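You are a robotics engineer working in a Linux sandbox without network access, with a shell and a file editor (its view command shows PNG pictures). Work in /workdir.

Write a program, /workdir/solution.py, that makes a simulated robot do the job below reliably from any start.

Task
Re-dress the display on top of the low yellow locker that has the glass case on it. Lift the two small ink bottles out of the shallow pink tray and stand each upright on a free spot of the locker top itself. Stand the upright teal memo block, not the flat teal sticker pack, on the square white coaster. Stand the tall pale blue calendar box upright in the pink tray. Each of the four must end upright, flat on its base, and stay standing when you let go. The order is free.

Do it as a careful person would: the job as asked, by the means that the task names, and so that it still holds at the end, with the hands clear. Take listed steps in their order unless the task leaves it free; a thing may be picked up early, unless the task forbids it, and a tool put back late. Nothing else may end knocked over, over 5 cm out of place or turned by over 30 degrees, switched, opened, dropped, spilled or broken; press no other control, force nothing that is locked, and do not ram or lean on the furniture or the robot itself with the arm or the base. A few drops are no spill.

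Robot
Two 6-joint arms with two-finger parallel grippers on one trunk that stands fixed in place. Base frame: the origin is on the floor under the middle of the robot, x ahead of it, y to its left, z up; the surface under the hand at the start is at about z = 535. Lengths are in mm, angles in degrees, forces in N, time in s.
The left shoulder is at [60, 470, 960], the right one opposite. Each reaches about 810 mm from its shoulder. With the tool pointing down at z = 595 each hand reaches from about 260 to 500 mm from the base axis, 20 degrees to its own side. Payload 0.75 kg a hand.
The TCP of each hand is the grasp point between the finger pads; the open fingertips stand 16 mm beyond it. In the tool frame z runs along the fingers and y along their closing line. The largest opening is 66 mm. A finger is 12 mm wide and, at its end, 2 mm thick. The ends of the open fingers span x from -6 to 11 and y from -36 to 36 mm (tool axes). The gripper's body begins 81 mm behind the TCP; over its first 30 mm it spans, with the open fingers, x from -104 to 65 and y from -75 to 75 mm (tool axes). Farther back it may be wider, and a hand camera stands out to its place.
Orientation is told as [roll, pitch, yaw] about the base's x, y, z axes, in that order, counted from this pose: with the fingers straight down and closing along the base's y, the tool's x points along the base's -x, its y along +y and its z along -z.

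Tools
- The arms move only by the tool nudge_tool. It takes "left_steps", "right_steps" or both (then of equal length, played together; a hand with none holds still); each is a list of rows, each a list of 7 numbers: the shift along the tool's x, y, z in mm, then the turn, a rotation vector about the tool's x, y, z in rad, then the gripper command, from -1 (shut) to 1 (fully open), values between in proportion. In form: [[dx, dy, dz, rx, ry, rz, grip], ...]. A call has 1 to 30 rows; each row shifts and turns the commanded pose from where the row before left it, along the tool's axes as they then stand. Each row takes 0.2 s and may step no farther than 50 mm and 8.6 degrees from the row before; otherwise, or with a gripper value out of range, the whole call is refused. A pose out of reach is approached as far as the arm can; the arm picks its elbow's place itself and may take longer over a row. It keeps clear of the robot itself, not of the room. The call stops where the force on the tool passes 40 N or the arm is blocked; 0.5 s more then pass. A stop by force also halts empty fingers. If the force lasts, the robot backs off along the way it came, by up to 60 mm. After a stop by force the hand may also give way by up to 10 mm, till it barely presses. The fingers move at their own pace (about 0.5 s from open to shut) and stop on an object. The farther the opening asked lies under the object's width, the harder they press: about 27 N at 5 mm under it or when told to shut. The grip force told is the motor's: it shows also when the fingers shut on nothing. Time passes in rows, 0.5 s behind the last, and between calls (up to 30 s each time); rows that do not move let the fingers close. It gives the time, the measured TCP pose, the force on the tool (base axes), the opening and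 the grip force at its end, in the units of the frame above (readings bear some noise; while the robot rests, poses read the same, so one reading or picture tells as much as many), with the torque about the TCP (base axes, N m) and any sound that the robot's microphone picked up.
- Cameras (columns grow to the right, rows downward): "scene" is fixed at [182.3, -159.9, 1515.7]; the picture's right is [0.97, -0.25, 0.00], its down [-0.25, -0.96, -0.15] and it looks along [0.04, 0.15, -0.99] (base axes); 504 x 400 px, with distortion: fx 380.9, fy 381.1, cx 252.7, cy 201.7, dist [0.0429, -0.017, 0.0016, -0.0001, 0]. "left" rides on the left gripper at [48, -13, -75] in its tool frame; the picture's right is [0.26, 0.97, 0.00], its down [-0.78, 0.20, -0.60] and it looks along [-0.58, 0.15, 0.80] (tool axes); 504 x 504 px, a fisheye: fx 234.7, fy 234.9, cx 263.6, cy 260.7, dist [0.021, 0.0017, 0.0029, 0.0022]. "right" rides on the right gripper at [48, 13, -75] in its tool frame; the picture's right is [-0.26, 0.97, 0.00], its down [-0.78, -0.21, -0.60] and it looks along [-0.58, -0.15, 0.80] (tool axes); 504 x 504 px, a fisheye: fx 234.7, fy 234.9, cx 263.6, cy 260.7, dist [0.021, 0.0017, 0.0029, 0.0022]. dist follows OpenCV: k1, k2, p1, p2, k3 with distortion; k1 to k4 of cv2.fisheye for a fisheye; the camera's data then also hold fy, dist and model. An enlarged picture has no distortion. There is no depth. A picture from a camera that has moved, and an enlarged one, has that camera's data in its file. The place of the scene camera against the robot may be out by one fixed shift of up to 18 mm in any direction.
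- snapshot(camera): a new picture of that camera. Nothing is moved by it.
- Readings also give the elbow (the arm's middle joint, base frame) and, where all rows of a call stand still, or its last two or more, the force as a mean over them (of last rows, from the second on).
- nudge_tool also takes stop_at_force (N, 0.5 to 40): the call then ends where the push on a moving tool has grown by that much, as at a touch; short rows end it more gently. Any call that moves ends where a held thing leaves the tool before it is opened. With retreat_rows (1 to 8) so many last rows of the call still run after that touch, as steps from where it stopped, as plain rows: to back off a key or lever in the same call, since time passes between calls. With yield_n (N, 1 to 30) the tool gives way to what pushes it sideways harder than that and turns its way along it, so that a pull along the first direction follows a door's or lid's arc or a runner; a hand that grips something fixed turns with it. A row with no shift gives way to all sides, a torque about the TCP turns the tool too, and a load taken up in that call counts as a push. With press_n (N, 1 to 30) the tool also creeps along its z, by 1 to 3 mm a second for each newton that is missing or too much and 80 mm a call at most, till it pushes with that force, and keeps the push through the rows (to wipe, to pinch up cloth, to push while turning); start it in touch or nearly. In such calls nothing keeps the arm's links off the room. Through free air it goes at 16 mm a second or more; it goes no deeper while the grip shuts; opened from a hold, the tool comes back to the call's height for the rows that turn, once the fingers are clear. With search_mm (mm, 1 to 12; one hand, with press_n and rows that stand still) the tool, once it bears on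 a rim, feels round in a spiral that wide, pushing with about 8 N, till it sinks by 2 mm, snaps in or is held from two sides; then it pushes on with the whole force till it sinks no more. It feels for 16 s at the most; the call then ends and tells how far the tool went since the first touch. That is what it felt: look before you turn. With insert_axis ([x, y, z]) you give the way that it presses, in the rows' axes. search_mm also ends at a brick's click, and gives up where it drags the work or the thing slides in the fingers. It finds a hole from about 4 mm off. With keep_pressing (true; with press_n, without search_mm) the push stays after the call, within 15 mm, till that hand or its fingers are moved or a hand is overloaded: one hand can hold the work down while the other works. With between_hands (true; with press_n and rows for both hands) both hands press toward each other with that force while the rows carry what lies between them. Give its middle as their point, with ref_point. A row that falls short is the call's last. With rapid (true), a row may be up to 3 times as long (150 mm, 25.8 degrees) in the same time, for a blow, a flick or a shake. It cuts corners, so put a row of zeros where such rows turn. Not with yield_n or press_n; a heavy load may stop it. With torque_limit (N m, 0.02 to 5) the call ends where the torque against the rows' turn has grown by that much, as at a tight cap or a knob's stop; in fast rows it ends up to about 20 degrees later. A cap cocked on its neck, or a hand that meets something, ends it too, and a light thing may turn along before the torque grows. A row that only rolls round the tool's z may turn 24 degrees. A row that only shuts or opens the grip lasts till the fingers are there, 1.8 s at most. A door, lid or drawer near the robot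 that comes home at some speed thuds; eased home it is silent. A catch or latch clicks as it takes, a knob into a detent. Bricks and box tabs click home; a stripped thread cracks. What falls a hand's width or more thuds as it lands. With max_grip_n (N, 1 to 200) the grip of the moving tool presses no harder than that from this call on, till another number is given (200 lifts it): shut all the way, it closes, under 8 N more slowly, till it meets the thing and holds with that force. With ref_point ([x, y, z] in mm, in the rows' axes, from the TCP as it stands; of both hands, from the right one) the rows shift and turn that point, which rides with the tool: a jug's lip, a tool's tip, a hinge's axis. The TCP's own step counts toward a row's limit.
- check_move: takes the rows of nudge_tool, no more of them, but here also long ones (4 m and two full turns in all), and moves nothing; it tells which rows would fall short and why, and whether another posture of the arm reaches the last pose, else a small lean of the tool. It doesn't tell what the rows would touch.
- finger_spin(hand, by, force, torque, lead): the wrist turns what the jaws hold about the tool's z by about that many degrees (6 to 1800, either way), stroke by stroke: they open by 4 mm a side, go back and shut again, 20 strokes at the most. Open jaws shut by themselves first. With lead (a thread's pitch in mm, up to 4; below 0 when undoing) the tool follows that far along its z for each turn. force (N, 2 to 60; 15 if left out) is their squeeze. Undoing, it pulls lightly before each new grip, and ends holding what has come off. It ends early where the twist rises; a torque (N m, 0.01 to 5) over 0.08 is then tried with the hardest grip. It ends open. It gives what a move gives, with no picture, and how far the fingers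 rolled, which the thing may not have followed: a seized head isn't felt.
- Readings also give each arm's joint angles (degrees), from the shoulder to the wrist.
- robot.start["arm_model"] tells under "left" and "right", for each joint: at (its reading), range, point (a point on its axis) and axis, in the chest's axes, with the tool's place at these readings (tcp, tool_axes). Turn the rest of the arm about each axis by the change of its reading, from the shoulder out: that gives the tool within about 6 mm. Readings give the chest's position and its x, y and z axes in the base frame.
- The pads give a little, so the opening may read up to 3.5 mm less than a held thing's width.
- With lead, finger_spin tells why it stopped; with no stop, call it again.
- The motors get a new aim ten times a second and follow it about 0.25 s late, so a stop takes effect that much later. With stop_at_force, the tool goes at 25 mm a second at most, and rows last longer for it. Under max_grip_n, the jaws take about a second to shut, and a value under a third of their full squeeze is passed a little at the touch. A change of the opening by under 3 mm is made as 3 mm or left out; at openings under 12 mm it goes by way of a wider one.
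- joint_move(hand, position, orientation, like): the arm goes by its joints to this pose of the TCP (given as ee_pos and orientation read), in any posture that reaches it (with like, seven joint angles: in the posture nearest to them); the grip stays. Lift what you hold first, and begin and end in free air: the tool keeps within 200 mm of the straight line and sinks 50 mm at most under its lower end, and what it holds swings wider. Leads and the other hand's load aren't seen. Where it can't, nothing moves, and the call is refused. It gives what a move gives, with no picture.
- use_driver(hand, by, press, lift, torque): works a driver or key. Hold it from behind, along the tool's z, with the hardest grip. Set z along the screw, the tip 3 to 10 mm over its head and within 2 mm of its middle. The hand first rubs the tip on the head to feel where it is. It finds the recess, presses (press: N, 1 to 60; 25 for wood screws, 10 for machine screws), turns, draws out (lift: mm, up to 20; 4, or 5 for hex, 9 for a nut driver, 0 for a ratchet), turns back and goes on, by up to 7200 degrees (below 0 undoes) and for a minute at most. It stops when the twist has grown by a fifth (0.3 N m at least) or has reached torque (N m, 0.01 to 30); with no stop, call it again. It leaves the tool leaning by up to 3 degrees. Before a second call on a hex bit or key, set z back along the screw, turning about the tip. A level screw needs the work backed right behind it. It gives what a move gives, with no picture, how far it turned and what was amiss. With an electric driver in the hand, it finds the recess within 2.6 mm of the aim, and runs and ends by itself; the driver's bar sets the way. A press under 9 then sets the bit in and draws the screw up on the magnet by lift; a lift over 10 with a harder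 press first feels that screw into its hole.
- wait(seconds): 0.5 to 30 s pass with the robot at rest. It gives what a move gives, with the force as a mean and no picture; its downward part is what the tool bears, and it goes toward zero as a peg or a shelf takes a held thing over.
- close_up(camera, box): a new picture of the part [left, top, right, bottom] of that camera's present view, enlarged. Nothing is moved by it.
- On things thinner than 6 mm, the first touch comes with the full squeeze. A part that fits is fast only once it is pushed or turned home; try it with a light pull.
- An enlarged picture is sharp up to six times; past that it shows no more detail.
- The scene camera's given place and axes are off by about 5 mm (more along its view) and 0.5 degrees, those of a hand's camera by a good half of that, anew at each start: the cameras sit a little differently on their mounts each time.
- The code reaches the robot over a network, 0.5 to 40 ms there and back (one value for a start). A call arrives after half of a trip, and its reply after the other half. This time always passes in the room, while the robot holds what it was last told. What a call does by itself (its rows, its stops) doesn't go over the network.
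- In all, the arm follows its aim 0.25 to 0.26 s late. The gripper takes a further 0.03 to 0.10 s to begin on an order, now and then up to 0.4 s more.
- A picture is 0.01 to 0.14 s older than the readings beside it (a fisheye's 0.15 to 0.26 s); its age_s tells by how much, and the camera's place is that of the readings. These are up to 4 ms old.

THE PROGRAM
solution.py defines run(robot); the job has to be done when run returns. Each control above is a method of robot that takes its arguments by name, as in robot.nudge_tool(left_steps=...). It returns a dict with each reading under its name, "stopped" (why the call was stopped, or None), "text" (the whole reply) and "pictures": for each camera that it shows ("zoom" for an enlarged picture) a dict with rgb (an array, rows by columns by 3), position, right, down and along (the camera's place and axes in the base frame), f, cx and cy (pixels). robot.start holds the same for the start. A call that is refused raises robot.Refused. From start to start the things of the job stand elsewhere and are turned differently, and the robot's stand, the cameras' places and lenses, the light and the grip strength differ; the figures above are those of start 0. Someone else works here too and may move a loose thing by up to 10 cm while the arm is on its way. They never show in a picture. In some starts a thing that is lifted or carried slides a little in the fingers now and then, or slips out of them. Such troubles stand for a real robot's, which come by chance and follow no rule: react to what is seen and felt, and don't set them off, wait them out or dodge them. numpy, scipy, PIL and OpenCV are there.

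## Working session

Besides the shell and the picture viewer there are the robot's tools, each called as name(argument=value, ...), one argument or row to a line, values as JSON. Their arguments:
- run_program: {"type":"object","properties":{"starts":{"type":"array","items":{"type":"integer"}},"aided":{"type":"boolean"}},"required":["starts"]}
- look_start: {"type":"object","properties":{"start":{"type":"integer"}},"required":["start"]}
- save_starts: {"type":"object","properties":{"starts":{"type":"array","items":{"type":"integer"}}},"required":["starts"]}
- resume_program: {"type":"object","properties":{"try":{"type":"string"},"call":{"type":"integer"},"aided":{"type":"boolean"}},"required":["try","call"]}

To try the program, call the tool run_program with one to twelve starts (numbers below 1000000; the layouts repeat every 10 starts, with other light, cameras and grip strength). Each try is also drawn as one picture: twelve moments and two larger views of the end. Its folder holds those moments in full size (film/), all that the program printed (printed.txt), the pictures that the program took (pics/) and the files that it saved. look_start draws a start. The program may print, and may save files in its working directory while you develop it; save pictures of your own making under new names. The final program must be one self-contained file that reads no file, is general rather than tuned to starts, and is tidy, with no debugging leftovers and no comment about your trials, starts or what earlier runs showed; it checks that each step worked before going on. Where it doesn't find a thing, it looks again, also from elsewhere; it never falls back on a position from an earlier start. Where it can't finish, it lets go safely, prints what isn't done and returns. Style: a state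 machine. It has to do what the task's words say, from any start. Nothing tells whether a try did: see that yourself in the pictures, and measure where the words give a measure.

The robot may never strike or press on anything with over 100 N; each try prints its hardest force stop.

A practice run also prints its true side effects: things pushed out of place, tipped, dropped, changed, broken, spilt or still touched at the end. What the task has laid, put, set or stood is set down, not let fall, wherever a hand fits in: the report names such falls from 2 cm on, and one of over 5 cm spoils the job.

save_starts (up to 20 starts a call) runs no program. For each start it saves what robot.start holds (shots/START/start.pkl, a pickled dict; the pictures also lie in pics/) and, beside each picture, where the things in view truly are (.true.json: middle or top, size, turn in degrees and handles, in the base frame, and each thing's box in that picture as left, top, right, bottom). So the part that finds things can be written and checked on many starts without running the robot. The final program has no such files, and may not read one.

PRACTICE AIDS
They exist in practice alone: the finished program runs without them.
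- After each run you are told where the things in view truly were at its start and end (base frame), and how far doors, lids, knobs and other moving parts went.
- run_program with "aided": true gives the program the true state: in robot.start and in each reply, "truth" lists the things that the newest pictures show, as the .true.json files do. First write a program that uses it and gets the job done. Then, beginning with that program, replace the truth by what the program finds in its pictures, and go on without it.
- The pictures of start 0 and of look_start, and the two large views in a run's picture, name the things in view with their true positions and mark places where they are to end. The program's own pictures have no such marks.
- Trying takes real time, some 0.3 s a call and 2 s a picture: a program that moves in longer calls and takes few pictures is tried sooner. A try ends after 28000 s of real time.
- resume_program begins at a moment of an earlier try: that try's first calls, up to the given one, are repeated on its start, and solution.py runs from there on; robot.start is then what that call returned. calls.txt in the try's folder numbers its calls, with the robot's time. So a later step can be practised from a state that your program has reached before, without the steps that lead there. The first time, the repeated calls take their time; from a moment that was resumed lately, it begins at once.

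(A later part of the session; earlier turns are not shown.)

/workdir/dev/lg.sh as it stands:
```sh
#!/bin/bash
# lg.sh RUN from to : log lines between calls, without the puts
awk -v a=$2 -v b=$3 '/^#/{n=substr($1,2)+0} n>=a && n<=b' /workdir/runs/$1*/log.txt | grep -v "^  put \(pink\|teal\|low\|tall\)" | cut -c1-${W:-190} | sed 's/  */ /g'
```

```bash
cd /workdir && cat src/f_plan.py src/d_arm.py
```

```text
# ------------------------------------------------------------------ planning

BASES = {"white-capped bottle": "locker", "black-capped bottle": "locker",
         "calendar box": "tray", "memo block": "coaster"}
HOVER = 85.0  # how far behind the grasp the hand stops to look
LIFT = 29.0  # how high things are carried: well clear of the tray's rim
OVERHUNG = 80.0  # from this far behind the middle of the top, the shelf is too near


def backed(pose, distance):
    """The tool's pose drawn back along its fingers."""
    return pose @ frame(vec(0, 0, -distance))


def gaps(solid, poses, other, pose):
    """The distance of a solid at many poses from another one, where it is under 30 mm."""
    gap = other.distance(pose, placed(poses, solid.centre[None])[:, 0]) - solid.radius
    near = gap < 30
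    if near.any():
        gap[near] = np.minimum(other.distance(pose, placed(poses[near], solid.skin)).min(-1),
                               solid.distance(poses[near], placed(pose, other.skin)).min(-1))
    return gap


def cheapest(costs, count):
    order = np.argsort(costs)[:count]
    return order[costs[order] < BARRED]


class Planner:
    """Chooses grasps, places and ways by their cost in reach and clearance."""

    def __init__(self, world):
        self.world = world
        self.tried = []  # tool poses of earlier grasps, not to be repeated if there are others
        self.hurried = False  # the held thing is to be put down as near by as can be

    def crowding(self, parts, poses, ignore=None):
        """A cost for bringing these parts near anything but the ignored thing."""
        parts = [(solid, poses @ local) for solid, local in parts]
        cost = np.max([self.world.chart.crowding(placed(at, solid.skin)) for solid, at in parts], 0)
        for thing in self.world.known:
            for other in thing.hard if thing is not ignore else ():
                gap = np.min([gaps(solid, at, other, thing.pose) for solid, at in parts], 0)
                tall = placed(thing.pose, other.corners)[:, 2].max() > TOP + 20
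                cost += closeness(gap, 25 if tall else 6)
        return cost

    def access(self, arm, thing, poses):
        """A cost for going in to these poses and out again with the hand open."""
        way = [poses, backed(poses, 45), backed(poses, HOVER)]
        return np.max([self.crowding(arm.parts(OPEN), at, thing) for at in way], 0) + arm.strain(way[-1])

    def grasps(self, arm, thing):
        """Tool poses that hold the thing by two flat sides, with a cost for being awkward."""
        corners = placed(thing.pose, thing.solids[0].corners)
        bottom, top = corners[:, 2].min(), corners[:, 2].max()
        height = top - (30 if top - bottom > 60 else 15)
        poses, costs = [np.zeros((0, 4, 4))], [[]]
        for axis, width in zip(thing.pose[:3, :3].T, thing.size):
            if width > OPEN - 15 or abs(axis[2]) > 0.5:
                continue
            length = np.ptp(corners @ np.cross(axis, (0, 0, 1)))
            flip, lean, skew, along, higher = grid([0, 180], np.arange(-48, 49, 6), np.arange(-12, 13, 4),
                                                   [-0.3, -0.15, 0, 0.15, 0.3], [0, 4, 9, 14])
            level = flat(*thing.middle[:2], height, np.arctan2(axis[1], axis[0]) + (flip - 90) * DEG)
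            poses.append(level @ frame(vec(along * length, 0, higher), vec(0, lean * DEG, 0))
                         @ frame(turn=vec(skew * DEG, 0, 0)) @ TOOL_DOWN)
            costs.append((lean / 20) ** 2 + (skew / 2.2) ** 2 + (12 * along) ** 2 + (higher / 5) ** 2)
        poses, costs = np.concatenate(poses), np.concatenate(costs)
        for pose in self.tried:
            costs = costs + 10 * ramp(offset(pose, poses), 25, 0)
        return poses, costs + 0.002 * offset(arm.pose, poses)

    def room(self, thing, spots, height=0):
        """How much free space the thing would have all round it at this height over these spots."""
        world = self.world
        room = [world.chart.read(world.chart.to_clutter, spots) - 15, world.inland(spots) - 15]
        room += [] if height else [world.chart.read(world.chart.to_doubt, spots)]
        room += [other.solids[0].distance(other.pose, spots + (0, 0, 2)) for other in world.known
                 if other is not thing and not other.furniture and other.top > TOP + height]
        return np.min(room, 0) - np.hypot(*thing.size[:2]) / 2

    def spots(self, arm, thing):
        """Free spots on the locker top, with a cost for being far, tight or in the way of later work."""
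        world = self.world
        spots = world.chart.cells[::4, ::4].reshape(-1, 3)
        spots = spots[placed(inverse(world.things["locker"].pose), spots)[:, 0] < OVERHUNG]
        room = self.room(thing, spots)
        cost = 8 * ramp(room, 40, 10) ** 2 + BARRED * (room < 10)
        reach = np.linalg.norm((spots - arm.shoulder)[:, :2], axis=1)
        cost += 3 * ramp(reach, 450, 560) + BARRED * (reach > 590)
        home = world.things[BASES[thing.name]]
        aim = thing if self.hurried or home.furniture or not home.known else home
        cost += np.linalg.norm(spots - aim.pose[:3, 3], axis=1) / (25 if self.hurried else 100)
        lanes = np.linspace(vec(*thing.pose[:2, 3], TOP), spots, 9)[1:]
        cost += 10 * ramp(self.room(thing, lanes, LIFT).min(0), 10, -40)
        for name in ("calendar box", "memo block"):
            other, base = world.things[name], world.things[BASES[name]]
            if other is not thing and other.known and base.known:
                spin = (heading(base.pose) - heading(other.pose) + np.pi / 2) % np.pi - np.pi / 2
                end = flat(*base.pose[:3, 3], heading(other.pose) + spin)
                sweep = between(other.pose, end, spin, np.linspace(0, 1, 12))
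                cost += 16 * ramp(other.solids[0].distance(sweep, spots + (0, 0, 30)).min(0), 55, 25)
        best = cheapest(cost, 200)
        spots, cost = spots[best], cost[best]
        for other in world.known:
            if thing.small and other.small and other is not thing and other.bottom > TOP + 2 and len(best):
                lanes = np.linspace(other.pose[:3, 3], spots, 9)  # that bottle will need a spot and a way, too
                near = np.linalg.norm(lanes[:, None] - spots[:, None], axis=-1).min(0)
                cost = cost + (cost - cost[0] + 14 * ramp(near, 90, 55)).min(1)
        return spots, cost

    def second_grasp(self, arm, thing, poses):
        """A cost for taking a bottle that lies at these poses from over its cap, so that it can be stood up."""
        middles = placed(poses, thing.solids[0].centre[None])[:, 0] + (0, 0, 4)
        tools = (frame(middles, vec(0, 0, np.arctan2(poses[:, 1, 2], poses[:, 0, 2])))
                 @ frame(turn=(0, 36 * DEG, 0)) @ flat(0, 0, 0, np.pi) @ TOOL_DOWN)
        costs = arm.strain(tools)
        within = costs < BARRED
        if within.any():
            costs[within] += self.access(arm, thing, tools[within])
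        return costs

    def goals(self, arm, thing, base):
        """Poses for the thing on this base, with their costs."""
        if base.furniture:
            spots, costs = self.spots(arm, thing)
            stances = thing.stances()
            index, yaw, tilt = grid(np.arange(len(spots)), heading(thing.pose) + np.arange(0, 360, 30) * DEG,
                                    np.arange(len(stances)))
            goals, costs = frame(spots[index], vec(0, 0, yaw)) @ stances[tilt], costs[index] + 3 * tilt ** 2
            lying = goals[:, 2, 2] < 0.5
            costs[lying] += 40 + self.second_grasp(arm, thing, goals[lying])
            return goals, costs
        yaw = np.arange(0, 360, 180 if base.name == "tray" else 45) * DEG
        return base.pose @ flat(0, 0, 4, yaw), 0.5 * np.abs(np.sin(2 * yaw))

    def pairs(self, arm, thing, base, grasps, costs, slack=0):
        """The cheapest pairs of one of these grasps and a goal, the best first: costs, grasps, goals."""
        goals, goal_costs = self.goals(arm, thing, base)
        i, j = grid(np.arange(len(grasps)), np.arange(len(goals)))
        totals = np.full(len(i), BARRED)
        if len(i):
            ends = goals[j] @ inverse(thing.pose) @ grasps[i]
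            twist = np.abs(arm.joints(ends)[:, 5] - arm.joints(grasps)[i, 5])
            costs = costs[i] + goal_costs[j] + arm.strain(ends) + (0.6 if thing.small else 2) * twist
            order = cheapest(costs, 3000)
            for batch in (order[k:k + 150] for k in range(0, len(order), 150)):
                if costs[batch[0]] < totals.min() + slack:
                    totals[batch] = costs[batch] + self.access(arm, thing, ends[batch])
        best = cheapest(totals, 400)
        return totals[best], grasps[i[best]], goals[j[best]]

    def pick(self, thing, base):
        """The best arm and grasp for taking the thing to this base."""
        plans = []
        for arm in self.world.arms:
            grasps, costs = self.grasps(arm, thing)
            if not len(grasps):
                continue
            costs = costs + arm.strain(grasps)
            if not thing.upright:
                costs += 40 * ramp(grasps[:, :3, 2] @ thing.pose[:3, 2], -0.65, -0.3)
            best = cheapest(costs, 1200)
            if not len(best):
                continue
            grasps, costs = grasps[best], costs[best] + self.access(arm, thing, grasps[best])
            costs += closeness(np.min([gaps(solid, grasps, own, thing.pose)
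                                       for solid in arm.body for own in thing.hard], 0), 15)
            best = cheapest(costs, 500)
            if base.furniture:  # there are many spots, so a few unlike grasps will do
                best = best[unlike(grasps[best], 12)[:24]]
            costs, grasps, _ = self.pairs(arm, thing, base, grasps[best], costs[best])
            plans += zip(costs[:1], [arm], grasps)
        return min(plans, key=lambda plan: plan[0], default=(BARRED, None, None))

    def delivery(self, arm, base):
        """The goal on this base for the held thing that is cheapest with the way there counted in."""
        thing, best, least = arm.load, None, BARRED
        costs, _, goals = self.pairs(arm, thing, base, arm.pose[None], np.zeros(1), slack=10)
        for k in unlike(goals, 45)[:8]:
            over = raised(goals[k], TOP + LIFT - goals[k, 2, 3]) @ inverse(thing.hold)
            cost = costs[k] + self.route(arm, over, least - costs[k] - 2)[0]
            if cost < least:
                best, least = goals[k], cost
        return best

    def refuge(self, arm):
        """A level place close by for the held thing and the corners of a low way there, if there is one."""
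        thing, world = arm.load, self.world
        x, y, spin = grid(*[np.arange(-56, 57, 7)] * 2, np.array([0, -20, 20]) * DEG)
        spots = thing.pose[:3, 3] + vec(x, y, 0)
        goals = flat(spots[:, 0], spots[:, 1], world.floor(spots), heading(thing.pose) + spin)
        feet = world.floor(placed(goals, block(0.7 * thing.size[0], thing.size[1] + 6, 0)))
        ends = goals @ inverse(thing.hold)
        costs = np.hypot(x, y) / 4 + 10 * np.abs(spin) + BARRED * (np.ptp(feet, axis=1) > 1)
        costs += self.risk(arm, raised(ends, 5)) + self.access(arm, thing, ends)
        best, least = (None, None), BARRED / 10
        for k, height in itertools.product(cheapest(costs, 12), (10, 21) if thing.pose[2, 2] > 0.7 else ()):
            way = [raised(arm.pose, max(0, TOP + height - thing.bottom)),
                   raised(ends[k], TOP + height - goals[k, 2, 3])]
            cost = costs[k] + height / 2 + self.risk(arm, arm.line(*way, 15)).max()
            if cost < least:
                best, least = (goals[k], way), cost
        return best

    def risk(self, arm, poses):
        """A cost for passing through these poses with the hand as it is, and with what it holds."""
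        load = [(solid, arm.load.hold) for solid in arm.load.hard] if arm.load else []
        cost = arm.strain(poses) + self.crowding(arm.parts() + load, poses, arm.load)
        if arm.load:
            cost += closeness(self.world.inland((poses @ arm.load.hold)[:, :3, 3]) - 12, 35)
        return cost

    def retreat(self, arm, distance):
        """Where to draw the open hand back to: along its fingers, or more upward if the arm cannot do that."""
        upward, length = grid([0, 0.5, 1], distance * np.array([1, 0.5, 0.1]))
        poses = raised(backed(arm.pose, length * (1 - upward)), length * upward)
        return poses[np.argmin(self.risk(arm, poses) + 80 * upward + 3 * (distance - length))]

    def ways(self, arm, start, goal):
        """Corners of ways to the goal with a cost for being roundabout: straight, round or over, by the joints."""
        across = np.cross(unit((goal - start)[:3, 3]), (0, 0, 1))
        options = sorted(
            (lift / (3.5 if arm.load else 25) + abs(aside) / 40 + 0.3 * (along != 0.5) + (share != along),
             lift, aside, along, share)
            for lift in (0, 15, 45, 95, 150, 215) for aside in (0, -45, 45, -90, 90, -140, 140)
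            for along in (0.5, 0.25, 0.75) for share in (along, 0.0, 1.0))
        for cost, lift, aside, along, share in options:
            height = max(start[2, 3], goal[2, 3]) + lift
            first, last = (raised(pose, height - pose[2, 3]) for pose in (start, goal))
            via = between(first, last, arm.spin(first, last), np.array([share]))[0]
            via[:3, 3] = (first + along * (last - first))[:3, 3] + aside * across
            yield cost, [first] + ([via] if aside or share != along else []) + [last, goal]
        for lift in (0, 15, 45, 95, 150):
            first, last = raised(start, lift), raised(goal, lift)
            vias = arm.links(np.linspace(*arm.joints(np.array([first, last])), 6)[1:-1])[2]
            yield options[-1][0] + lift / 10, [first, *vias, last, goal]

    def route(self, arm, goal, budget=BARRED):
        """Cost and corners of the best clear way to the goal."""
        start = arm.pose
        ends = self.risk(arm, np.array([start, goal]))
        excused = ends[0] if ends[0] >= BARRED else 0  # from a tight place, it must only get no worse
        best, least = None, min(budget, BARRED / 2) + excused
        for cost, corners in self.ways(arm, start, goal) if ends[1] < BARRED else ():
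            if cost + ends.max() >= least:
                break
            corners = [b for a, b in zip([start] + corners, corners) if offset(a, b) > 0.01] or [goal]
            way = np.concatenate([arm.line(a, b, 30) for a, b in zip([start] + corners, corners)])
            risks = self.risk(arm, way)
            cost += risks.max() + 15 * (risks >= BARRED).sum()
            if cost < least:
                best, least = corners, cost
        return (least - excused, best) if best else (BARRED, None)


# ---------------------------------------------------------------------- arms

def finger(side):
    profile = ((16, -6, 6, 2.5), (-40, -12, 30, 17), (-58, -15, 33, 19), (-85, -15, 22, 20))
    return Solid(np.array([(x, side * y, z) for z, *span, thick in profile
                           for x in span for y in (0, thick)], float))


FINGERS = {side: finger(side) for side in (-1, 1)}
UPPER_ARM, FOREARM, WRIST = 305.9, 300.0, 200.0
LINK = Solid(block((-40, 330), 100, 120), pitch=400)
RAIL_SHADOW = Solid(block((-400, -100), 2000, (-100, -61)), pitch=2000)  # hidden from a hand's own camera
OPEN = 66.0
# Joints: waist, rise of the upper arm, bend of the elbow, then roll, pitch and roll of the wrist.
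LOWEST = np.array([-150, 9.7, 15, -120, 12, -171]) * DEG
HIGHEST = np.array([150, 150, 150, 120, 120, 171]) * DEG
EASY = np.array([10, 5, 15, 30, 15, 20]) * DEG  # a comfortable distance from those limits
SAG = np.array([0, 0.42, 0.1, 0, 0, 0]) * DEG  # a joint trails its command by SAG +- FRICTION
FRICTION = np.array([0.12, 1.05, 0.28, 0.06, 0.1, 0.05]) * DEG
BEAM = Solid(block((-200, 177), 2000, (-182, -97)), pitch=2000)  # it carries the arms; from the chest
# Balls (x, y, z, radius) on forearm and hand that have to stay off that beam.
FOREARM_BALLS = np.array([(x, 0, 0, 26) for x in (150, 200, 250, 300)], float)
HAND_BALLS = np.array([(0, 0, -160, 28), (0, 0, -120, 28), (-78, 0, -112, 31), (50, 0, -77, 8),
                       (0, 63, -95, 15), (0, -63, -95, 15)], float)


def tool_pose(reply, hand):
    turn = Rotation.from_euler("xyz", reply[f"{hand}_orientation"], degrees=True)
    return frame(reply[f"{hand}_ee_pos"], turn.as_rotvec()) @ TOOL_DOWN


class Trouble(Exception):
    """A step did not work."""


class Camera:
    """A camera on a carrier whose pose is read with a small error."""

    def __init__(self, name, read, picture):
        self.name, self.read = name, read
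        self.mount = inverse(read) @ lens_pose(picture)
        self.error = np.zeros(6)
        self.influence = np.eye(6)  # how each part of the error moves the pose
        self.pose = self.last_look = read

    def locate(self):
        self.pose = nudged(self.read, self.error)


class Arm(Camera):
    """One arm. All poses that go in or out are true ones; the reading's error is allowed for."""

    def __init__(self, robot, name):
        super().__init__(name, tool_pose(robot.start, name), robot.start["pictures"][name])
        self.robot = robot
        self.side = 1 if name == "left" else -1
        self.chest = frame(robot.start["chest position"])
        self.shoulder = self.chest[:3, 3] + (60, 470 * self.side, 0)
        self.error = np.zeros(18)  # six parts each: in base axes, at the joints, in tool axes
        self.bias = np.zeros(3)  # from the reading of the tool's place to where its camera's pictures put it
        self.grip = 1.0
        self.slack = np.zeros(6)  # where in its friction band each joint is, -1 to 1
        self.load = None
        self.body = [Solid(block((-24, 28), 150, (-112, -81))),
                     Solid(block(80, 80, (-240, -100)), pitch=20),
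                     Solid(block((-104, -30), 46, (-145, -81))),
                     Solid(block((38, 65), sorted((0, -28 * self.side)), (-92, -62)))]
        self.take(robot.start)

    def take(self, reply):
        self.read = frame(self.bias) @ tool_pose(reply, self.name)
        self.opening = reply[f"{self.name}_gripper_width"]
        self.locate()

    def align(self, eye):
        """Make the reading agree with the camera's place that came with a picture."""
        shift = eye - (self.read @ self.mount)[:3, 3]
        self.bias, self.read = self.bias + shift, frame(shift) @ self.read
        self.locate()

    def locate(self):
        joints = self.solve(self.read) + self.error[6:12]
        tool, moved = self.links(joints)[2], self.links(joints + 1e-4 * np.eye(6))[2]
        self.pose = nudged(tool, self.error[:6]) @ frame(self.error[12:15], self.error[15:])
        self.influence = np.hstack([np.eye(6), difference(tool, moved).T / 1e-4,
                                    np.kron(np.eye(2), self.pose[:3, :3])])

    def parts(self, opening=None):
        """The hand's solids with their poses in the tool frame."""
        half = (self.opening if opening is None else opening) / 2
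        return ([(solid, frame((0, side * half, 0))) for side, solid in FINGERS.items()]
                + [(solid, np.eye(4)) for solid in self.body])

    def links(self, joints):
        """Frames of upper arm, forearm and tool for these joint angles."""
        waist, rise, bend, roll, pitch, twist = np.moveaxis(joints, -1, 0)
        upper = frame(self.shoulder, vec(0, 0, waist)) @ frame(turn=vec(0, -rise, 0))
        fore = upper @ frame((UPPER_ARM, 0, 0), vec(0, bend, 0))
        tool = (fore @ frame((FOREARM, 0, 0), vec(roll, 0, 0)) @ frame(turn=vec(0, pitch, 0))
                @ frame(turn=vec(twist, 0, 0)) @ frame((WRIST, 0, 0), (0, 90 * DEG, 0)))
        return upper, fore, tool

    def joints(self, poses):
        """The joint angles that the motors read at these poses."""
        tools = poses @ inverse(frame(self.error[12:15], self.error[15:]))
        return self.solve(nudged(tools, -self.error[:6])) - self.error[6:12]

    def solve(self, poses):
        """The joint angles for which links() gives these poses of the tool."""
        x, y, z = np.moveaxis(poses[..., :3, 3] - WRIST * poses[..., :3, 2] - self.shoulder, -1, 0)
        stretch = (x * x + y * y + z * z - UPPER_ARM ** 2 - FOREARM ** 2) / (2 * UPPER_ARM * FOREARM)
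        waist, bend = np.arctan2(y, x), np.arccos(np.clip(stretch, -1, 1))
        rise = np.arctan2(z, np.hypot(x, y)) + np.arctan2(FOREARM * np.sin(bend),
                                                          UPPER_ARM + FOREARM * np.cos(bend))
        fore = frame(turn=vec(0, 0, waist)) @ frame(turn=vec(0, bend - rise, 0))
        m = inverse(fore) @ poses @ frame(turn=(0, -90 * DEG, 0))
        return np.stack([waist, rise, bend, np.arctan2(m[..., 1, 0], -m[..., 2, 0]),
                         np.arccos(np.clip(m[..., 0, 0], -1, 1)),
                         np.arctan2(m[..., 0, 1], m[..., 0, 2])], -1)

    def strain(self, poses):
        """A cost for poses near the joints' limits or the robot's body; BARRED or more beyond."""
        joints = self.joints(poses)
        margin = np.minimum(joints - LOWEST, HIGHEST - joints)
        cost = (6 * ramp(margin, EASY, 0) ** 2 + 8 * ramp(margin, 0.6 * DEG, 0)
                + BARRED * (margin < 0) * (1 - margin)).sum(-1)
        gap = np.min([(BEAM.distance(self.chest, placed(link, balls[:, :3])) - balls[:, 3]).min(-1)
                      for link, balls in zip(self.links(joints)[1:], (FOREARM_BALLS, HAND_BALLS))], 0)
        return cost + closeness(gap - 4, 25)

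    def follow(self, poses, **options):
        """Go through the poses, one a row, leading each joint by what friction holds it back."""
        joints = self.joints(np.array([self.pose, *poses]))
        if np.abs(np.diff(joints, axis=0)).max() > 90 * DEG:
            raise Trouble("the wrist cannot turn that way")
        slack = [self.slack]
        for change in np.diff(joints, axis=0):
            slack.append(np.clip(slack[-1] + change / (0.06 * DEG), -1, 1))
        commands = self.links(joints + SAG + FRICTION * np.array(slack))[2]
        rows = []
        for step in difference(np.eye(4), inverse(commands[:-1]) @ commands[1:]):
            count = int(max(np.linalg.norm(step[:3]) / 48, np.linalg.norm(step[3:]) / 0.145)) + 1
            rows += [np.r_[turned(frame(turn=-step[3:] * k / count), step[:3]), step[3:]] / count
                     for k in range(count)]
        self.slack = slack[-1]
        self.play(rows + [np.zeros(6)] * 2, **options)
        if offset(self.pose, poses[-1]) > 35:
            raise Trouble(f"the {self.name} arm fell short of its goal")

    def line(self, start, end, speed):
        """Poses in a straight line, at most speed mm or 7 degrees apart, with a soft start and end."""
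        spin = self.spin(start, end)
        step = 10 * difference(*between(start, end, spin, np.array([0, 0.1])))
        length = max(np.linalg.norm(step[:3]) / speed, np.linalg.norm(step[3:]) / (7 * DEG))
        shares = np.linspace(0, 1, int(1.6 * length) + 3)[1:]
        return between(start, end, spin, shares - 0.095 * np.sin(2 * np.pi * shares))

    def move(self, *goals, speed=35.0, **options):
        corners = [self.pose, *goals]
        self.follow(np.concatenate([self.line(a, b, speed) for a, b in zip(corners, corners[1:])]), **options)

    def reach(self, goal, speed=12.0):
        """Move, and make up for what the soft joints fell short."""
        for count in range(5):
            before = offset(self.pose, goal)
            if before < 1.2 + 0.3 * count:
                break
            self.move(goal, speed=speed)
            if offset(self.pose, goal) > max(6.5, 0.7 * before):
                raise Trouble(f"the {self.name} hand is held back")

    def spin(self, start, end):
        """The turn about the vertical from start to end, the way round that the wrist allows."""
        a, b = self.joints(np.array([start, end]))
        expected = (b - a) @ (1, 0, 0, -1, 0, -1)
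        m = end[:3, :3] @ start[:3, :3].T
        angle = np.arctan2(m[1, 0] - m[0, 1], m[0, 0] + m[1, 1])
        return expected + (angle - expected + np.pi) % (2 * np.pi) - np.pi

    def set_grip(self, opening, **options):
        self.grip = 2 * opening / OPEN - 1
        self.play([np.zeros(6)] * 4, **options)

    def play(self, rows, **options):
        for first in range(0, len(rows), 30):
            steps = [[*map(float, row), self.grip] for row in rows[first:first + 30]]
            reply = self.robot.nudge_tool(**{f"{self.name}_steps": steps}, **options)
            self.take(reply)
            if reply["stopped"]:
                self.slack = np.zeros(6)
                raise Trouble(f"the {self.name} arm stopped: {reply['stopped']}")
```

```bash
cd /workdir && cat src/b_things.py src/c_view.py; cat dev/tail.py
```

```text
# -------------------------------------------------------------------- things

class Thing:
    """A known shape (origin in the middle of its base) and where it is believed to be."""

    def __init__(self, name, solids, size=None, period=180, hard=None):
        self.name, self.solids, self.size = name, solids, size
        self.hard = hard or solids  # what can be bumped into
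        self.period = period * DEG  # it looks the same after this turn
        self.furniture = name == "locker"
        self.shown = [s for s in solids if s.colour]
        self.skin = np.vstack([s.skin for s in solids])
        self.pose = None
        self.hint = None  # where something first looked a little like it
        self.known = False  # found, and not missed since
        self.handled = False  # it may have been knocked over
        self.dropped = False  # it fell, and has not been set down since
        self.hold = None  # its pose in the tool frame while it is held
        self.sure_hold = None  # the last such pose that was beyond doubt
        self.grain = None  # the edges in the last picture that showed how it is held
        self.steady = False  # the last picture showed it unmoved in the fingers
        self.visible = 0.0  # share of its outline that the last picture could show
        self.sighting = 0.0  # share of that which the picture confirmed
        self.small = self.shown[-1].radius < 30

    @property
    def middle(self):
        return placed(self.pose, self.solids[0].centre[None])[0]

    @property
    def bottom(self):
        return placed(self.pose, self.skin)[:, 2].min()

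    @property
    def top(self):
        return placed(self.pose, self.skin)[:, 2].max()

    @property
    def upright(self):
        return self.pose[2, 2] > np.cos(10 * DEG)

    @property
    def in_sight(self):
        """Whether the last picture showed it where it is believed to be."""
        return self.visible >= 0.15 and self.sighting >= 0.5

    @property
    def beyond_doubt(self):
        return self.visible >= 0.25 and self.sighting >= 0.8

    @property
    def evidence(self):
        """How strongly the last picture spoke for its pose (or against it, below zero)."""
        return self.visible * (self.sighting - 0.5)

    def fits(self, opening):
        """Whether fingers this far apart can be holding it."""
        return min(abs(opening + 1.5 - width) for width in self.size) < 4

    def tilted(self, turns):
        """Its poses on a level surface when it is turned about its middle like this."""
        ways = frame(turn=np.multiply(turns, DEG)) @ frame(-vec(0, 0, self.size[2] / 2))
        return raised(ways, -placed(ways, self.skin)[..., 2].min(-1))

    def rests(self):
        """The ways in which it may be found, the upright one first."""
        return self.tilted([(0, 0, 0), (90, 0, 0), (0, 90, 0)]) if self.handled else np.eye(4)[None]

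    def stances(self):
        """The ways to set it down. A bottle that hangs askew rocks upright from an edge, or is laid on its side."""
        axis = np.cross(self.pose[2, :3], (0, 0, 1))
        axis = np.sign(axis) * (np.arange(3) == np.argmax(np.abs(axis)))
        askew = self.small and self.pose[2, 2] < np.cos(25 * DEG)
        return self.tilted(np.outer([0, 12, 24, 90] if askew else [0], axis))


def carton(name, size, colour, movable=False, period=180):
    solid = Solid(block(size[0], size[1], (0, size[2])), colour)
    return Thing(name, [solid], size if movable else None, period)


def tray(length, width, height, wall):
    rims = [block(length, sorted((side * width / 2, side * (width / 2 - wall))), (0, height)) for side in (-1, 1)]
    rims += [block(sorted((side * length / 2, side * (length / 2 - wall))), width, (0, height)) for side in (-1, 1)]
    hard = [Solid(corners) for corners in (block(length, width, (0, wall)), *rims)]
    return Thing("tray", [Solid(block(length, width, (0, height)), "pink")], hard=hard)


def bottle(name, cap_colour):
    """Clear glass, the ink in it, and the cap."""
    solids = [Solid(block(42, 34, (0, 38))),
              Glossy(block(35.5, 27.5, (4, 32)), "not ground", 5, roughness=0.8),
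              Solid(drum(13, 42, 56), cap_colour, 7)]
    return Thing(name, solids, (42, 34, 56), hard=solids[::2])


def bookmark_glass(name, height, lean, middle, colour):
    strips = placed(frame(middle, (0, lean * DEG, 0)), block(7, 36, 200))
    return Thing(name, [Solid(drum(34, 0, height)), Solid(strips, colour, 14, roughness=2)], period=1)


LOCKER_DEPTH = 400.0


def make_things():
    def long_top_edge(a, b):
        return a[2] == b[2] == 0 and a[0] == b[0]

    locker = Solid(block(LOCKER_DEPTH, 1100, (-400, 0)), "yellow", 20, long_top_edge)
    wall = Solid(block((LOCKER_DEPTH / 2 + 22, 400), 1800, (0, 900)), pitch=2000)
    shelf = Solid(block((151, 312), 322, (110, 750)), "shelf blue", 25, lambda a, b: min(a[2], b[2]) < 750, 3)
    margin = Solid(block((151, 312), 440, (110, 750)), pitch=25)
    return [
        Thing("locker", [locker, shelf, margin, wall]),
        tray(139.4, 109.4, 13.4, 4),
        carton("coaster", (95, 95, 4), "white", period=90),
        carton("memo block", (85, 30, 100), "teal", True),
        carton("calendar box", (120, 45, 110), "pale blue", True),
        bottle("white-capped bottle", "white"),
        bottle("black-capped bottle", "dark"),
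        carton("teal sticker pack", (55, 75, 8), "mint"),
        carton("pink sticker pack", (55, 75, 8), "salmon"),
        bookmark_glass("tall glass", 130, 15, (13, 0, 105), "cream"),
        bookmark_glass("low glass", 75, 28, (31, 0, 98), "pale blue"),
    ]


# ------------------------------------------------------------------ pictures

def lens_pose(picture):
    axes = np.array([picture[k] for k in ("right", "down", "along")], float).T
    return frame(picture["position"], Rotation.from_matrix(axes).as_rotvec())


def patches(pixels, gap):
    """The groups of these pixels that lie within gap of each other, the largest first."""
    groups = cv2.connectedComponents(cv2.dilate(pixels.astype(np.uint8), np.ones((gap, gap))))[1] * pixels
    sizes = np.bincount(groups.ravel())[1:]
    return [groups == 1 + k for k in np.argsort(-sizes) if sizes[k] > 20]


def hull(pixels):
    filled = np.zeros(pixels.shape, np.uint8)
    return cv2.fillConvexPoly(filled, cv2.convexHull(cv2.findNonZero(pixels.astype(np.uint8))), 1) > 0


def largest_patch(pixels):
    groups = patches(cv2.medianBlur(pixels.astype(np.uint8), 3) > 0, 13)
    return (hull(groups[0]) if groups else np.zeros(pixels.shape)).astype(np.float32)


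class View:
    """One picture with its lens. Colours are told relative to the locker's yellow."""

    def __init__(self, picture):
        self.lens = picture
        self.f = picture["f"]
        self.pose = lens_pose(picture)
        self.screens = []  # (solid, pose, grow) of the robot's parts
        self.rgb = picture["rgb"].astype(np.float32)
        self.colours = self.classify()
        self.inside = np.zeros(self.rgb.shape[:2], np.float32)
        self.inside[3:-3, 3:-3] = 1
        if picture.get("model") == "fisheye":
            row, column = np.indices(self.inside.shape)
            self.inside *= np.hypot(column - picture["cx"], row - picture["cy"]) < 1.11 * self.f

    def classify(self):
        """For each colour, how well each pixel fits it (0 to 1)."""
        log = np.log(cv2.GaussianBlur(self.rgb, (0, 0), 0.7) + 6)
        light, red, blue = log[..., 1], log[..., 0] - log[..., 1], log[..., 2] - log[..., 1]
        top = (blue < -0.35) & (np.abs(red - 0.07) < 0.2) & (light > np.log(50))
        if top.sum() > 500:
            top &= light >= np.percentile(light[top], 40)
            typical = [np.median(c[top]) for c in (light, red, blue)]
        else:
            typical = np.log(150), 0.1, -0.56
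        light, red, blue = (c - np.float32(t) for c, t in zip((light, red, blue), typical))
        blue = blue * np.float32(-0.56 / typical[2])

        def band(x, a, b, c, d):
            return np.minimum(ramp(x, a, b), ramp(x, d, c))

        lit = ramp(light, -1.6, -1.3)
        pale = ramp(blue, 0.22, 0.36) * ramp(light, -1.0, -0.7)
        yellow = ramp(blue, 0.28, 0.16) * band(red, -0.28, -0.18, 0.1, 0.18) * lit
        pink = ramp(red, 0.07, 0.16) * ramp(blue, 0.16, 0.3) * ramp(light + red, -1.4, -1.1)
        ground = np.maximum(yellow, pink)
        return {
            "yellow": yellow,
            "pink": pink,
            "teal": ramp(red, -0.25, -0.36) * band(blue, 0.08, 0.2, 0.62, 0.75) * lit,
            "white": pale * band(red, -0.26, -0.19, 0.0, 0.07),
            "cream": pale * band(red, -0.16, -0.11, 0.07, 0.14),
            "pale blue": pale * band(red, -0.42, -0.32, -0.07, 0.0) * ramp(blue, 0.3, 0.48),
            "mint": pale * band(red, -0.4, -0.33, -0.17, -0.1) * ramp(blue, 0.66, 0.58),
            "salmon": pale * band(red, 0.0, 0.06, 0.18, 0.25),
            "dark": ramp(light + red, 0.0, -0.3) * (1 - ground),
            "not ground": 1 - ground,
            "shelf blue": largest_patch((blue - red > 1.02) & (blue > 0.68) & (lit > 0.5)),
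            "ground": ground,
        }

    def grain(self, faint):
        """Each pixel's edge as a complex number that tells its direction, whichever side is the brighter."""
        log = np.log(cv2.GaussianBlur(self.rgb, (0, 0), 1) + 12)
        square = ((cv2.Sobel(log, -1, 1, 0) + 1j * cv2.Sobel(log, -1, 0, 1)) ** 2).sum(2)
        return square / (np.abs(square) + faint)

    @property
    def eye(self):
        return self.pose[:3, 3]

    def project(self, points):
        lens = self.lens
        x, y, z = np.moveaxis(((points - self.eye) @ self.pose[:3, :3]).astype(np.float32), -1, 0)
        k = [float(v) for v in lens.get("dist", [0] * 5)]
        if lens.get("model") == "fisheye":
            radius = np.hypot(x, y) + 1e-6
            angle = np.arctan2(radius, z)
            r2 = angle * angle
            scale = angle * (1 + r2 * (k[0] + r2 * (k[1] + r2 * (k[2] + r2 * k[3])))) / radius
            x, y = x * scale, y * scale
        else:
            x, y = (np.clip(c / np.maximum(z, 1), -2, 2) for c in (x, y))
            r2 = x * x + y * y
            scale = 1 + r2 * (k[0] + r2 * (k[1] + r2 * k[4]))
            x, y = (x * scale + 2 * k[2] * x * y + k[3] * (r2 + 2 * x * x),
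                    y * scale + 2 * k[3] * x * y + k[2] * (r2 + 2 * y * y))
        return x * self.f + lens["cx"], y * lens.get("fy", self.f) + lens["cy"]

    def sample(self, image, points):
        """The image's values where these points appear."""
        shape = points.shape[:-1]
        count = int(np.prod(shape))
        maps = [np.resize(c.astype(np.float32), (count // 1024 + 1, 1024))
                for c in self.project(points)]
        values = cv2.remap(image, *maps, cv2.INTER_LINEAR)
        return values.reshape((-1,) + image.shape[2:])[:count].reshape(shape + image.shape[2:])

    def sees(self, points, screens=()):
        """Which points are in the picture and neither behind the robot nor behind the screens."""
        seen = self.sample(self.inside, points) > 0.99
        for solid, pose, grow in [*self.screens, *screens]:
            seen[seen] = ~solid.hides(pose, self.eye, points[seen], grow)
        return seen

    def mask(self, solids):
        """The pixels that these (solid, pose) pairs cover."""
        covered = np.zeros(self.inside.shape, np.float32)
        for solid, pose in solids:
            points = placed(pose, solid.skin)
            points = points[unit(points - self.eye) @ self.pose[:3, 2] > 0.2]
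            if len(points):
                hull = cv2.convexHull(np.stack(self.project(points), -1).round().astype(np.int32))
                cv2.fillConvexPoly(covered, hull, 1)
        return covered

    def pixel(self, points):
        """The size of a pixel at these points."""
        return np.linalg.norm(points - self.eye, axis=-1, keepdims=True) / self.f

    def edges(self, colour, points, outward, reach):
        """How many pixels outward of each point this colour ends, and where an end was found."""
        step = outward * self.pixel(points)
        offsets = np.arange(-reach - 3, reach + 3.1, 0.5)
        lines = points[:, None] + step[:, None] * offsets[:, None]
        fit = self.sample(self.colours[colour], lines)
        mean = (fit[:, :-4] + fit[:, 1:-3] + fit[:, 2:-2] + fit[:, 3:-1] + fit[:, 4:]) / 5
        drop = mean[:, :-8] - mean[:, 8:] + 0.2 * (fit[:, 5:-7] - fit[:, 7:-5])
        best = np.argmax(drop * (1 - 0.4 * np.abs(offsets[6:-6]) / reach), 1)
        found = drop[np.arange(len(points)), best] > 0.45
        where = offsets[6:-6][best]
        for _ in range(2):  # the share of the inner colour, blind to shade on the background
            across = where[:, None] + np.arange(-3, 3.1, 0.5)
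            rgb = self.sample(self.rgb, points[:, None] + step[:, None] * across[..., None])
            outer = rgb[:, -2:].mean(1)
            contrast = rgb[:, :3].mean(1) - outer
            probe = contrast - 0.8 * unit(outer) * (contrast * unit(outer)).sum(1, keepdims=True)
            share = ((rgb[:, 2:-2] - outer[:, None]) * probe[:, None]).sum(2)
            share /= (contrast * probe).sum(1, keepdims=True) + 1e-6
            where = where - 2.25 + 0.5 * np.clip(share, 0, 1).sum(1)
        found &= np.linalg.norm(contrast, axis=1) > 12
        found &= self.sample(self.inside, points + step * (where[:, None] + 2)) > 0.99
        return where, found

    def likeness(self, thing, poses, free):
        """For many poses: how well the thing's colours fill its outline and end there, in the free pixels."""
        product = 1
        for solid in thing.shown:
            points, outward, rim = solid.outline(poses, self.eye)
            sight = unit(points - self.eye)
            for other in thing.shown:
                if other is not solid:
                    rim &= ~other.hides(poses, self.eye, points)
            weight = rim * np.linalg.norm(np.cross(turned(poses, solid.tangents), sight), axis=-1)
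            margin = outward * np.maximum(max(2.5, solid.radius / 45), 1.5 * self.pixel(points))
            colour = self.colours[solid.colour]
            around = (1 - 0.8 * colour) * (1 if thing.furniture else 0.6 + 0.4 * self.colours["ground"])
            inner, outer = (self.sample(np.dstack([self.rgb, image]), side[rim])
                            for image, side in ((colour, points - margin), (around, points + margin)))
            contrast = ramp(np.abs(inner - outer)[:, :3].max(1), 8, 30)
            fit = np.zeros(rim.shape)
            fit[rim] = inner[:, 3] * np.maximum(outer[:, 3], 0.5 * contrast)
            fit[rim] += (0.25 - fit[rim]) * (1 - self.sample(free, points[rim]))
            product = product * ((weight * fit).sum(-1) + 0.3) / (weight.sum(-1) + 1)
        return product ** (1 / len(thing.shown))

    def agreement(self, thing, poses, field):
        """For many poses: how well the thing's edges follow the picture's; field holds grain and free pixels."""
        total = length = 0
        for solid, other in itertools.permutations(thing.shown):
            points = placed(poses, solid.points)
            first, second = ((turned(poses, solid.faces[:, k]) * (points - self.eye)).sum(-1) < 0 for k in (0, 1))
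            sharp = solid.faces.prod(1).sum(-1) < 0.5
            shown = ((first != second) | (first & sharp)) & ~other.hides(poses, self.eye, points)
            points, tangents = points[shown], turned(poses, solid.tangents)[shown]
            right, down = np.subtract(self.project(points + tangents), self.project(points))
            real, imaginary, free = self.sample(field, points).T
            weight, fit = np.zeros((2,) + shown.shape)
            weight[shown] = free * np.hypot(right, down) * self.pixel(points)[:, 0] * solid.pitch
            fit[shown] = -((real - 1j * imaginary) * np.exp(2j * np.arctan2(down, right))).real
            total, length = total + (weight * fit).sum(-1), length + weight.sum(-1)
        return total / (length + 75)

    def trace(self, thing, poses, free, freedom, stickiness):
        """The best agreement near the thing's pose or near these poses, and where; turning costs a little."""
        grain = self.grain(0.03)
        coarse, fine = (np.dstack([cv2.GaussianBlur(np.dstack([grain.real, grain.imag]), (0, 0), blur), free])
                        for blur in (2.5, 0.7))
        poses = poses[np.argsort(-self.agreement(thing, poses, coarse))[:300]]
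        steps = np.random.default_rng(0).normal(size=(6, 300, 6)) * freedom
        steps[:, 0] = 0
        pivot, results = frame((0, 0, 0.6 * thing.size[2])), []
        for pose in [thing.pose, *poses[unlike(poses, 15)[:7]]]:
            for step, scale in zip(steps, (1, 1, 0.7, 0.5, 0.35, 0.25)):
                near = nudged(pose @ pivot, scale * step) @ inverse(pivot)
                twins = np.array([near, near @ flat(0, 0, 0, thing.period)])
                turns = np.linalg.norm(difference(thing.pose, twins)[..., 3:], axis=-1)
                scores = self.agreement(thing, near, fine if scale < 1 else coarse) - stickiness * turns.min(0) ** 0.5
                best = np.argmax(scores)
                pose = twins[np.argmin(turns[:, best]), best]
            results.append((scores[best], pose))
        return max(results, key=lambda result: result[0])


# ======================= development logging =======================
import pickle as _pk, time as _tm, traceback as _tb
_LOG = []; _TXT = []
def _say(*a): _TXT.append(' '.join(str(x) for x in a))
np.set_printoptions(precision=1, suppress=True, linewidth=200)
_D = np.array([1, 1, 1, 1 / DEG, 1 / DEG, 1 / DEG])
class _Rec:
    def __init__(s, robot): s._r = robot; s.start = robot.start; s.Refused = robot.Refused
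    def __getattr__(s, name):
        def call(**k):
            r = getattr(s._r, name)(**k); d = {a: b for a, b in r.items() if a != 'text'}
            _LOG.append((name, k, d)); return r
        return call
def _wrap(cls, name, after):
    f = getattr(cls, name)
    def g(self, *a, **k):
        t = _tm.process_time(); r = f(self, *a, **k); after(self, r, _tm.process_time() - t, *a, **k); return r
    g.__name__ = name; setattr(cls, name, g)
def _look(w, r, dt, cam, view, *a, **k):
    _say('#%d look' % len(_LOG), cam.name[0], '%.1fs' % dt, difference(cam.read, cam.pose) * _D, ' '.join('%s %d/%d' % (t.name[:3], t.sighting * 100, t.visible * 100) for t in w.known if t.visible > .1),
         *['hold %s' % (difference(np.eye(4), a.load.hold) * _D) for a in w.arms if a.load])
    _LOG[-1][2]['args'] = (bool(len(a[0])), a[1].name if a[1] else None)
    _LOG[-1][2]['belief'] = dict(view=view.pose, error=cam.error, things={t.name: (t.pose, t.sighting) for t in w.known})
def _follow(a, r, dt, poses, **k):
    d = _LOG[-1][2]
    _say('#%d  move' % len(_LOG), a.name[0], len(poses), poses[-1][:3, 3], 'err', difference(poses[-1], a.pose) * _D, 'F', np.array(d[a.name + '_ft_force']), 'w', a.opening)
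def _pick(p, r, dt, thing, base):
    _say('pick', thing.name, '%.1fs cost %.1f' % (dt, r[0]), *([r[1].name, 'at', thing.pose[:3, 3], 'tool z', r[2][:3, 2].round(2).tolist(), 'q', r[1].joints(r[2]) / DEG] if r[0] < BARRED else []))
_wrap(World, 'digest', _look); _wrap(Arm, 'follow', _follow); _wrap(Planner, 'pick', _pick)
_wrap(World, 'put', lambda w, r, dt, t, p: _say('  put', t.name, p[:3, 3], 'yaw %.0f up %.2f' % (np.arctan2(p[1, 0], p[0, 0]) / DEG, p[2, 2]), ''))
_wrap(Planner, 'route', lambda p, r, dt, arm, goal, *a: _say('  route %.1fs cost %.0f' % (dt, r[0]), *[c[:3, 3].round() for c in r[1] or ()]))
def _state(name):
    f = getattr(Job, name)
    def g(self): _say('==', name); return f(self)
    g.__name__ = name; setattr(Job, name, g)
for _n in STATES: _state(_n)
_print = print
def print(*a): _say('!!', *a); _print(*a)
def run(robot):
    job = Job(_Rec(robot))
    try: job.run()
    except Exception: _say(_tb.format_exc()); _print(_tb.format_exc())
    for t in job.world.known: _say('end', t.name, t.pose[:3, 3], '%.0f' % (np.arctan2(t.pose[1, 0], t.pose[0, 0]) / DEG))
    open('log.txt', 'w').write('\n'.join(_TXT) + '\n')
    _pk.dump(dict(start=dict(robot.start), log=_LOG, chart=(job.world.chart.seen, job.world.chart.bare)), open('log.pkl', 'wb'))
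```

```bash
cd /workdir && ls runs | tail -8; grep -v "^  put\|^#" runs/021*87/log.txt | head -5; W=170 dev/lg.sh '021*87' 0 400 | grep -n "STATE\|!!\|:\s" | cut -c1-170 | head -90
```

```text
020_start78
020_start79
021_start80
021_start81
021_start83
021_start86
021_start87
021_start89
== survey
  route 0.0s cost 0 [ 380. -214.  853.] [ 380. -214.  790.]
pick black-capped bottle 0.6s cost 42.5 right at [ 515.9 -249.6  539. ] tool z [0.31, -0.08, -0.95] q [ 34.7  10.   66.2 -37.8  24.6 -93.7]
!! SHIFT tray [ 39.2 -26.9   0. ]
== choose
20:!! SHIFT tray [ 39.2 -26.9 0. ]
82:!! SHIFT white-capped bottle [-77.2 -18.9 -4. ]
105:!! SHIFT tray [ -7.1 -51.1 0. ]
130:!! carry: the calendar box does not sit in the fingers as it did
137:!! set_down: the right arm stopped: stopped in row 3 (right hand): the force on the tool passed its limit at 40 N (the readings are from after the stop); the commande
148:!! set_down: the right hand is held back
160:!! set_down: the right hand is held back
168:!! set_aside: the right arm stopped: stopped in row 6 (right hand): the force on the tool passed its limit at 40 N (the readings are from after the stop); the command
179:!! set_down: the right hand is held back
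197:!! release: the calendar box is not seen where it should be
288:!! SHIFT calendar box [-75. -47.1 0. ]
300:!! No safe grasp for the calendar box as it is seen to stand.
328:!! SHIFT coaster [75.2 18.3 0. ]
375:!! No safe grasp for the calendar box as it is seen to stand.
391:!! No safe grasp for the calendar box as it is seen to stand.
405:!! No safe grasp for the calendar box as it is seen to stand.
419:!! No safe grasp for the calendar box as it is seen to stand.
422:!! Not done: the calendar box does not stand on the tray.
```

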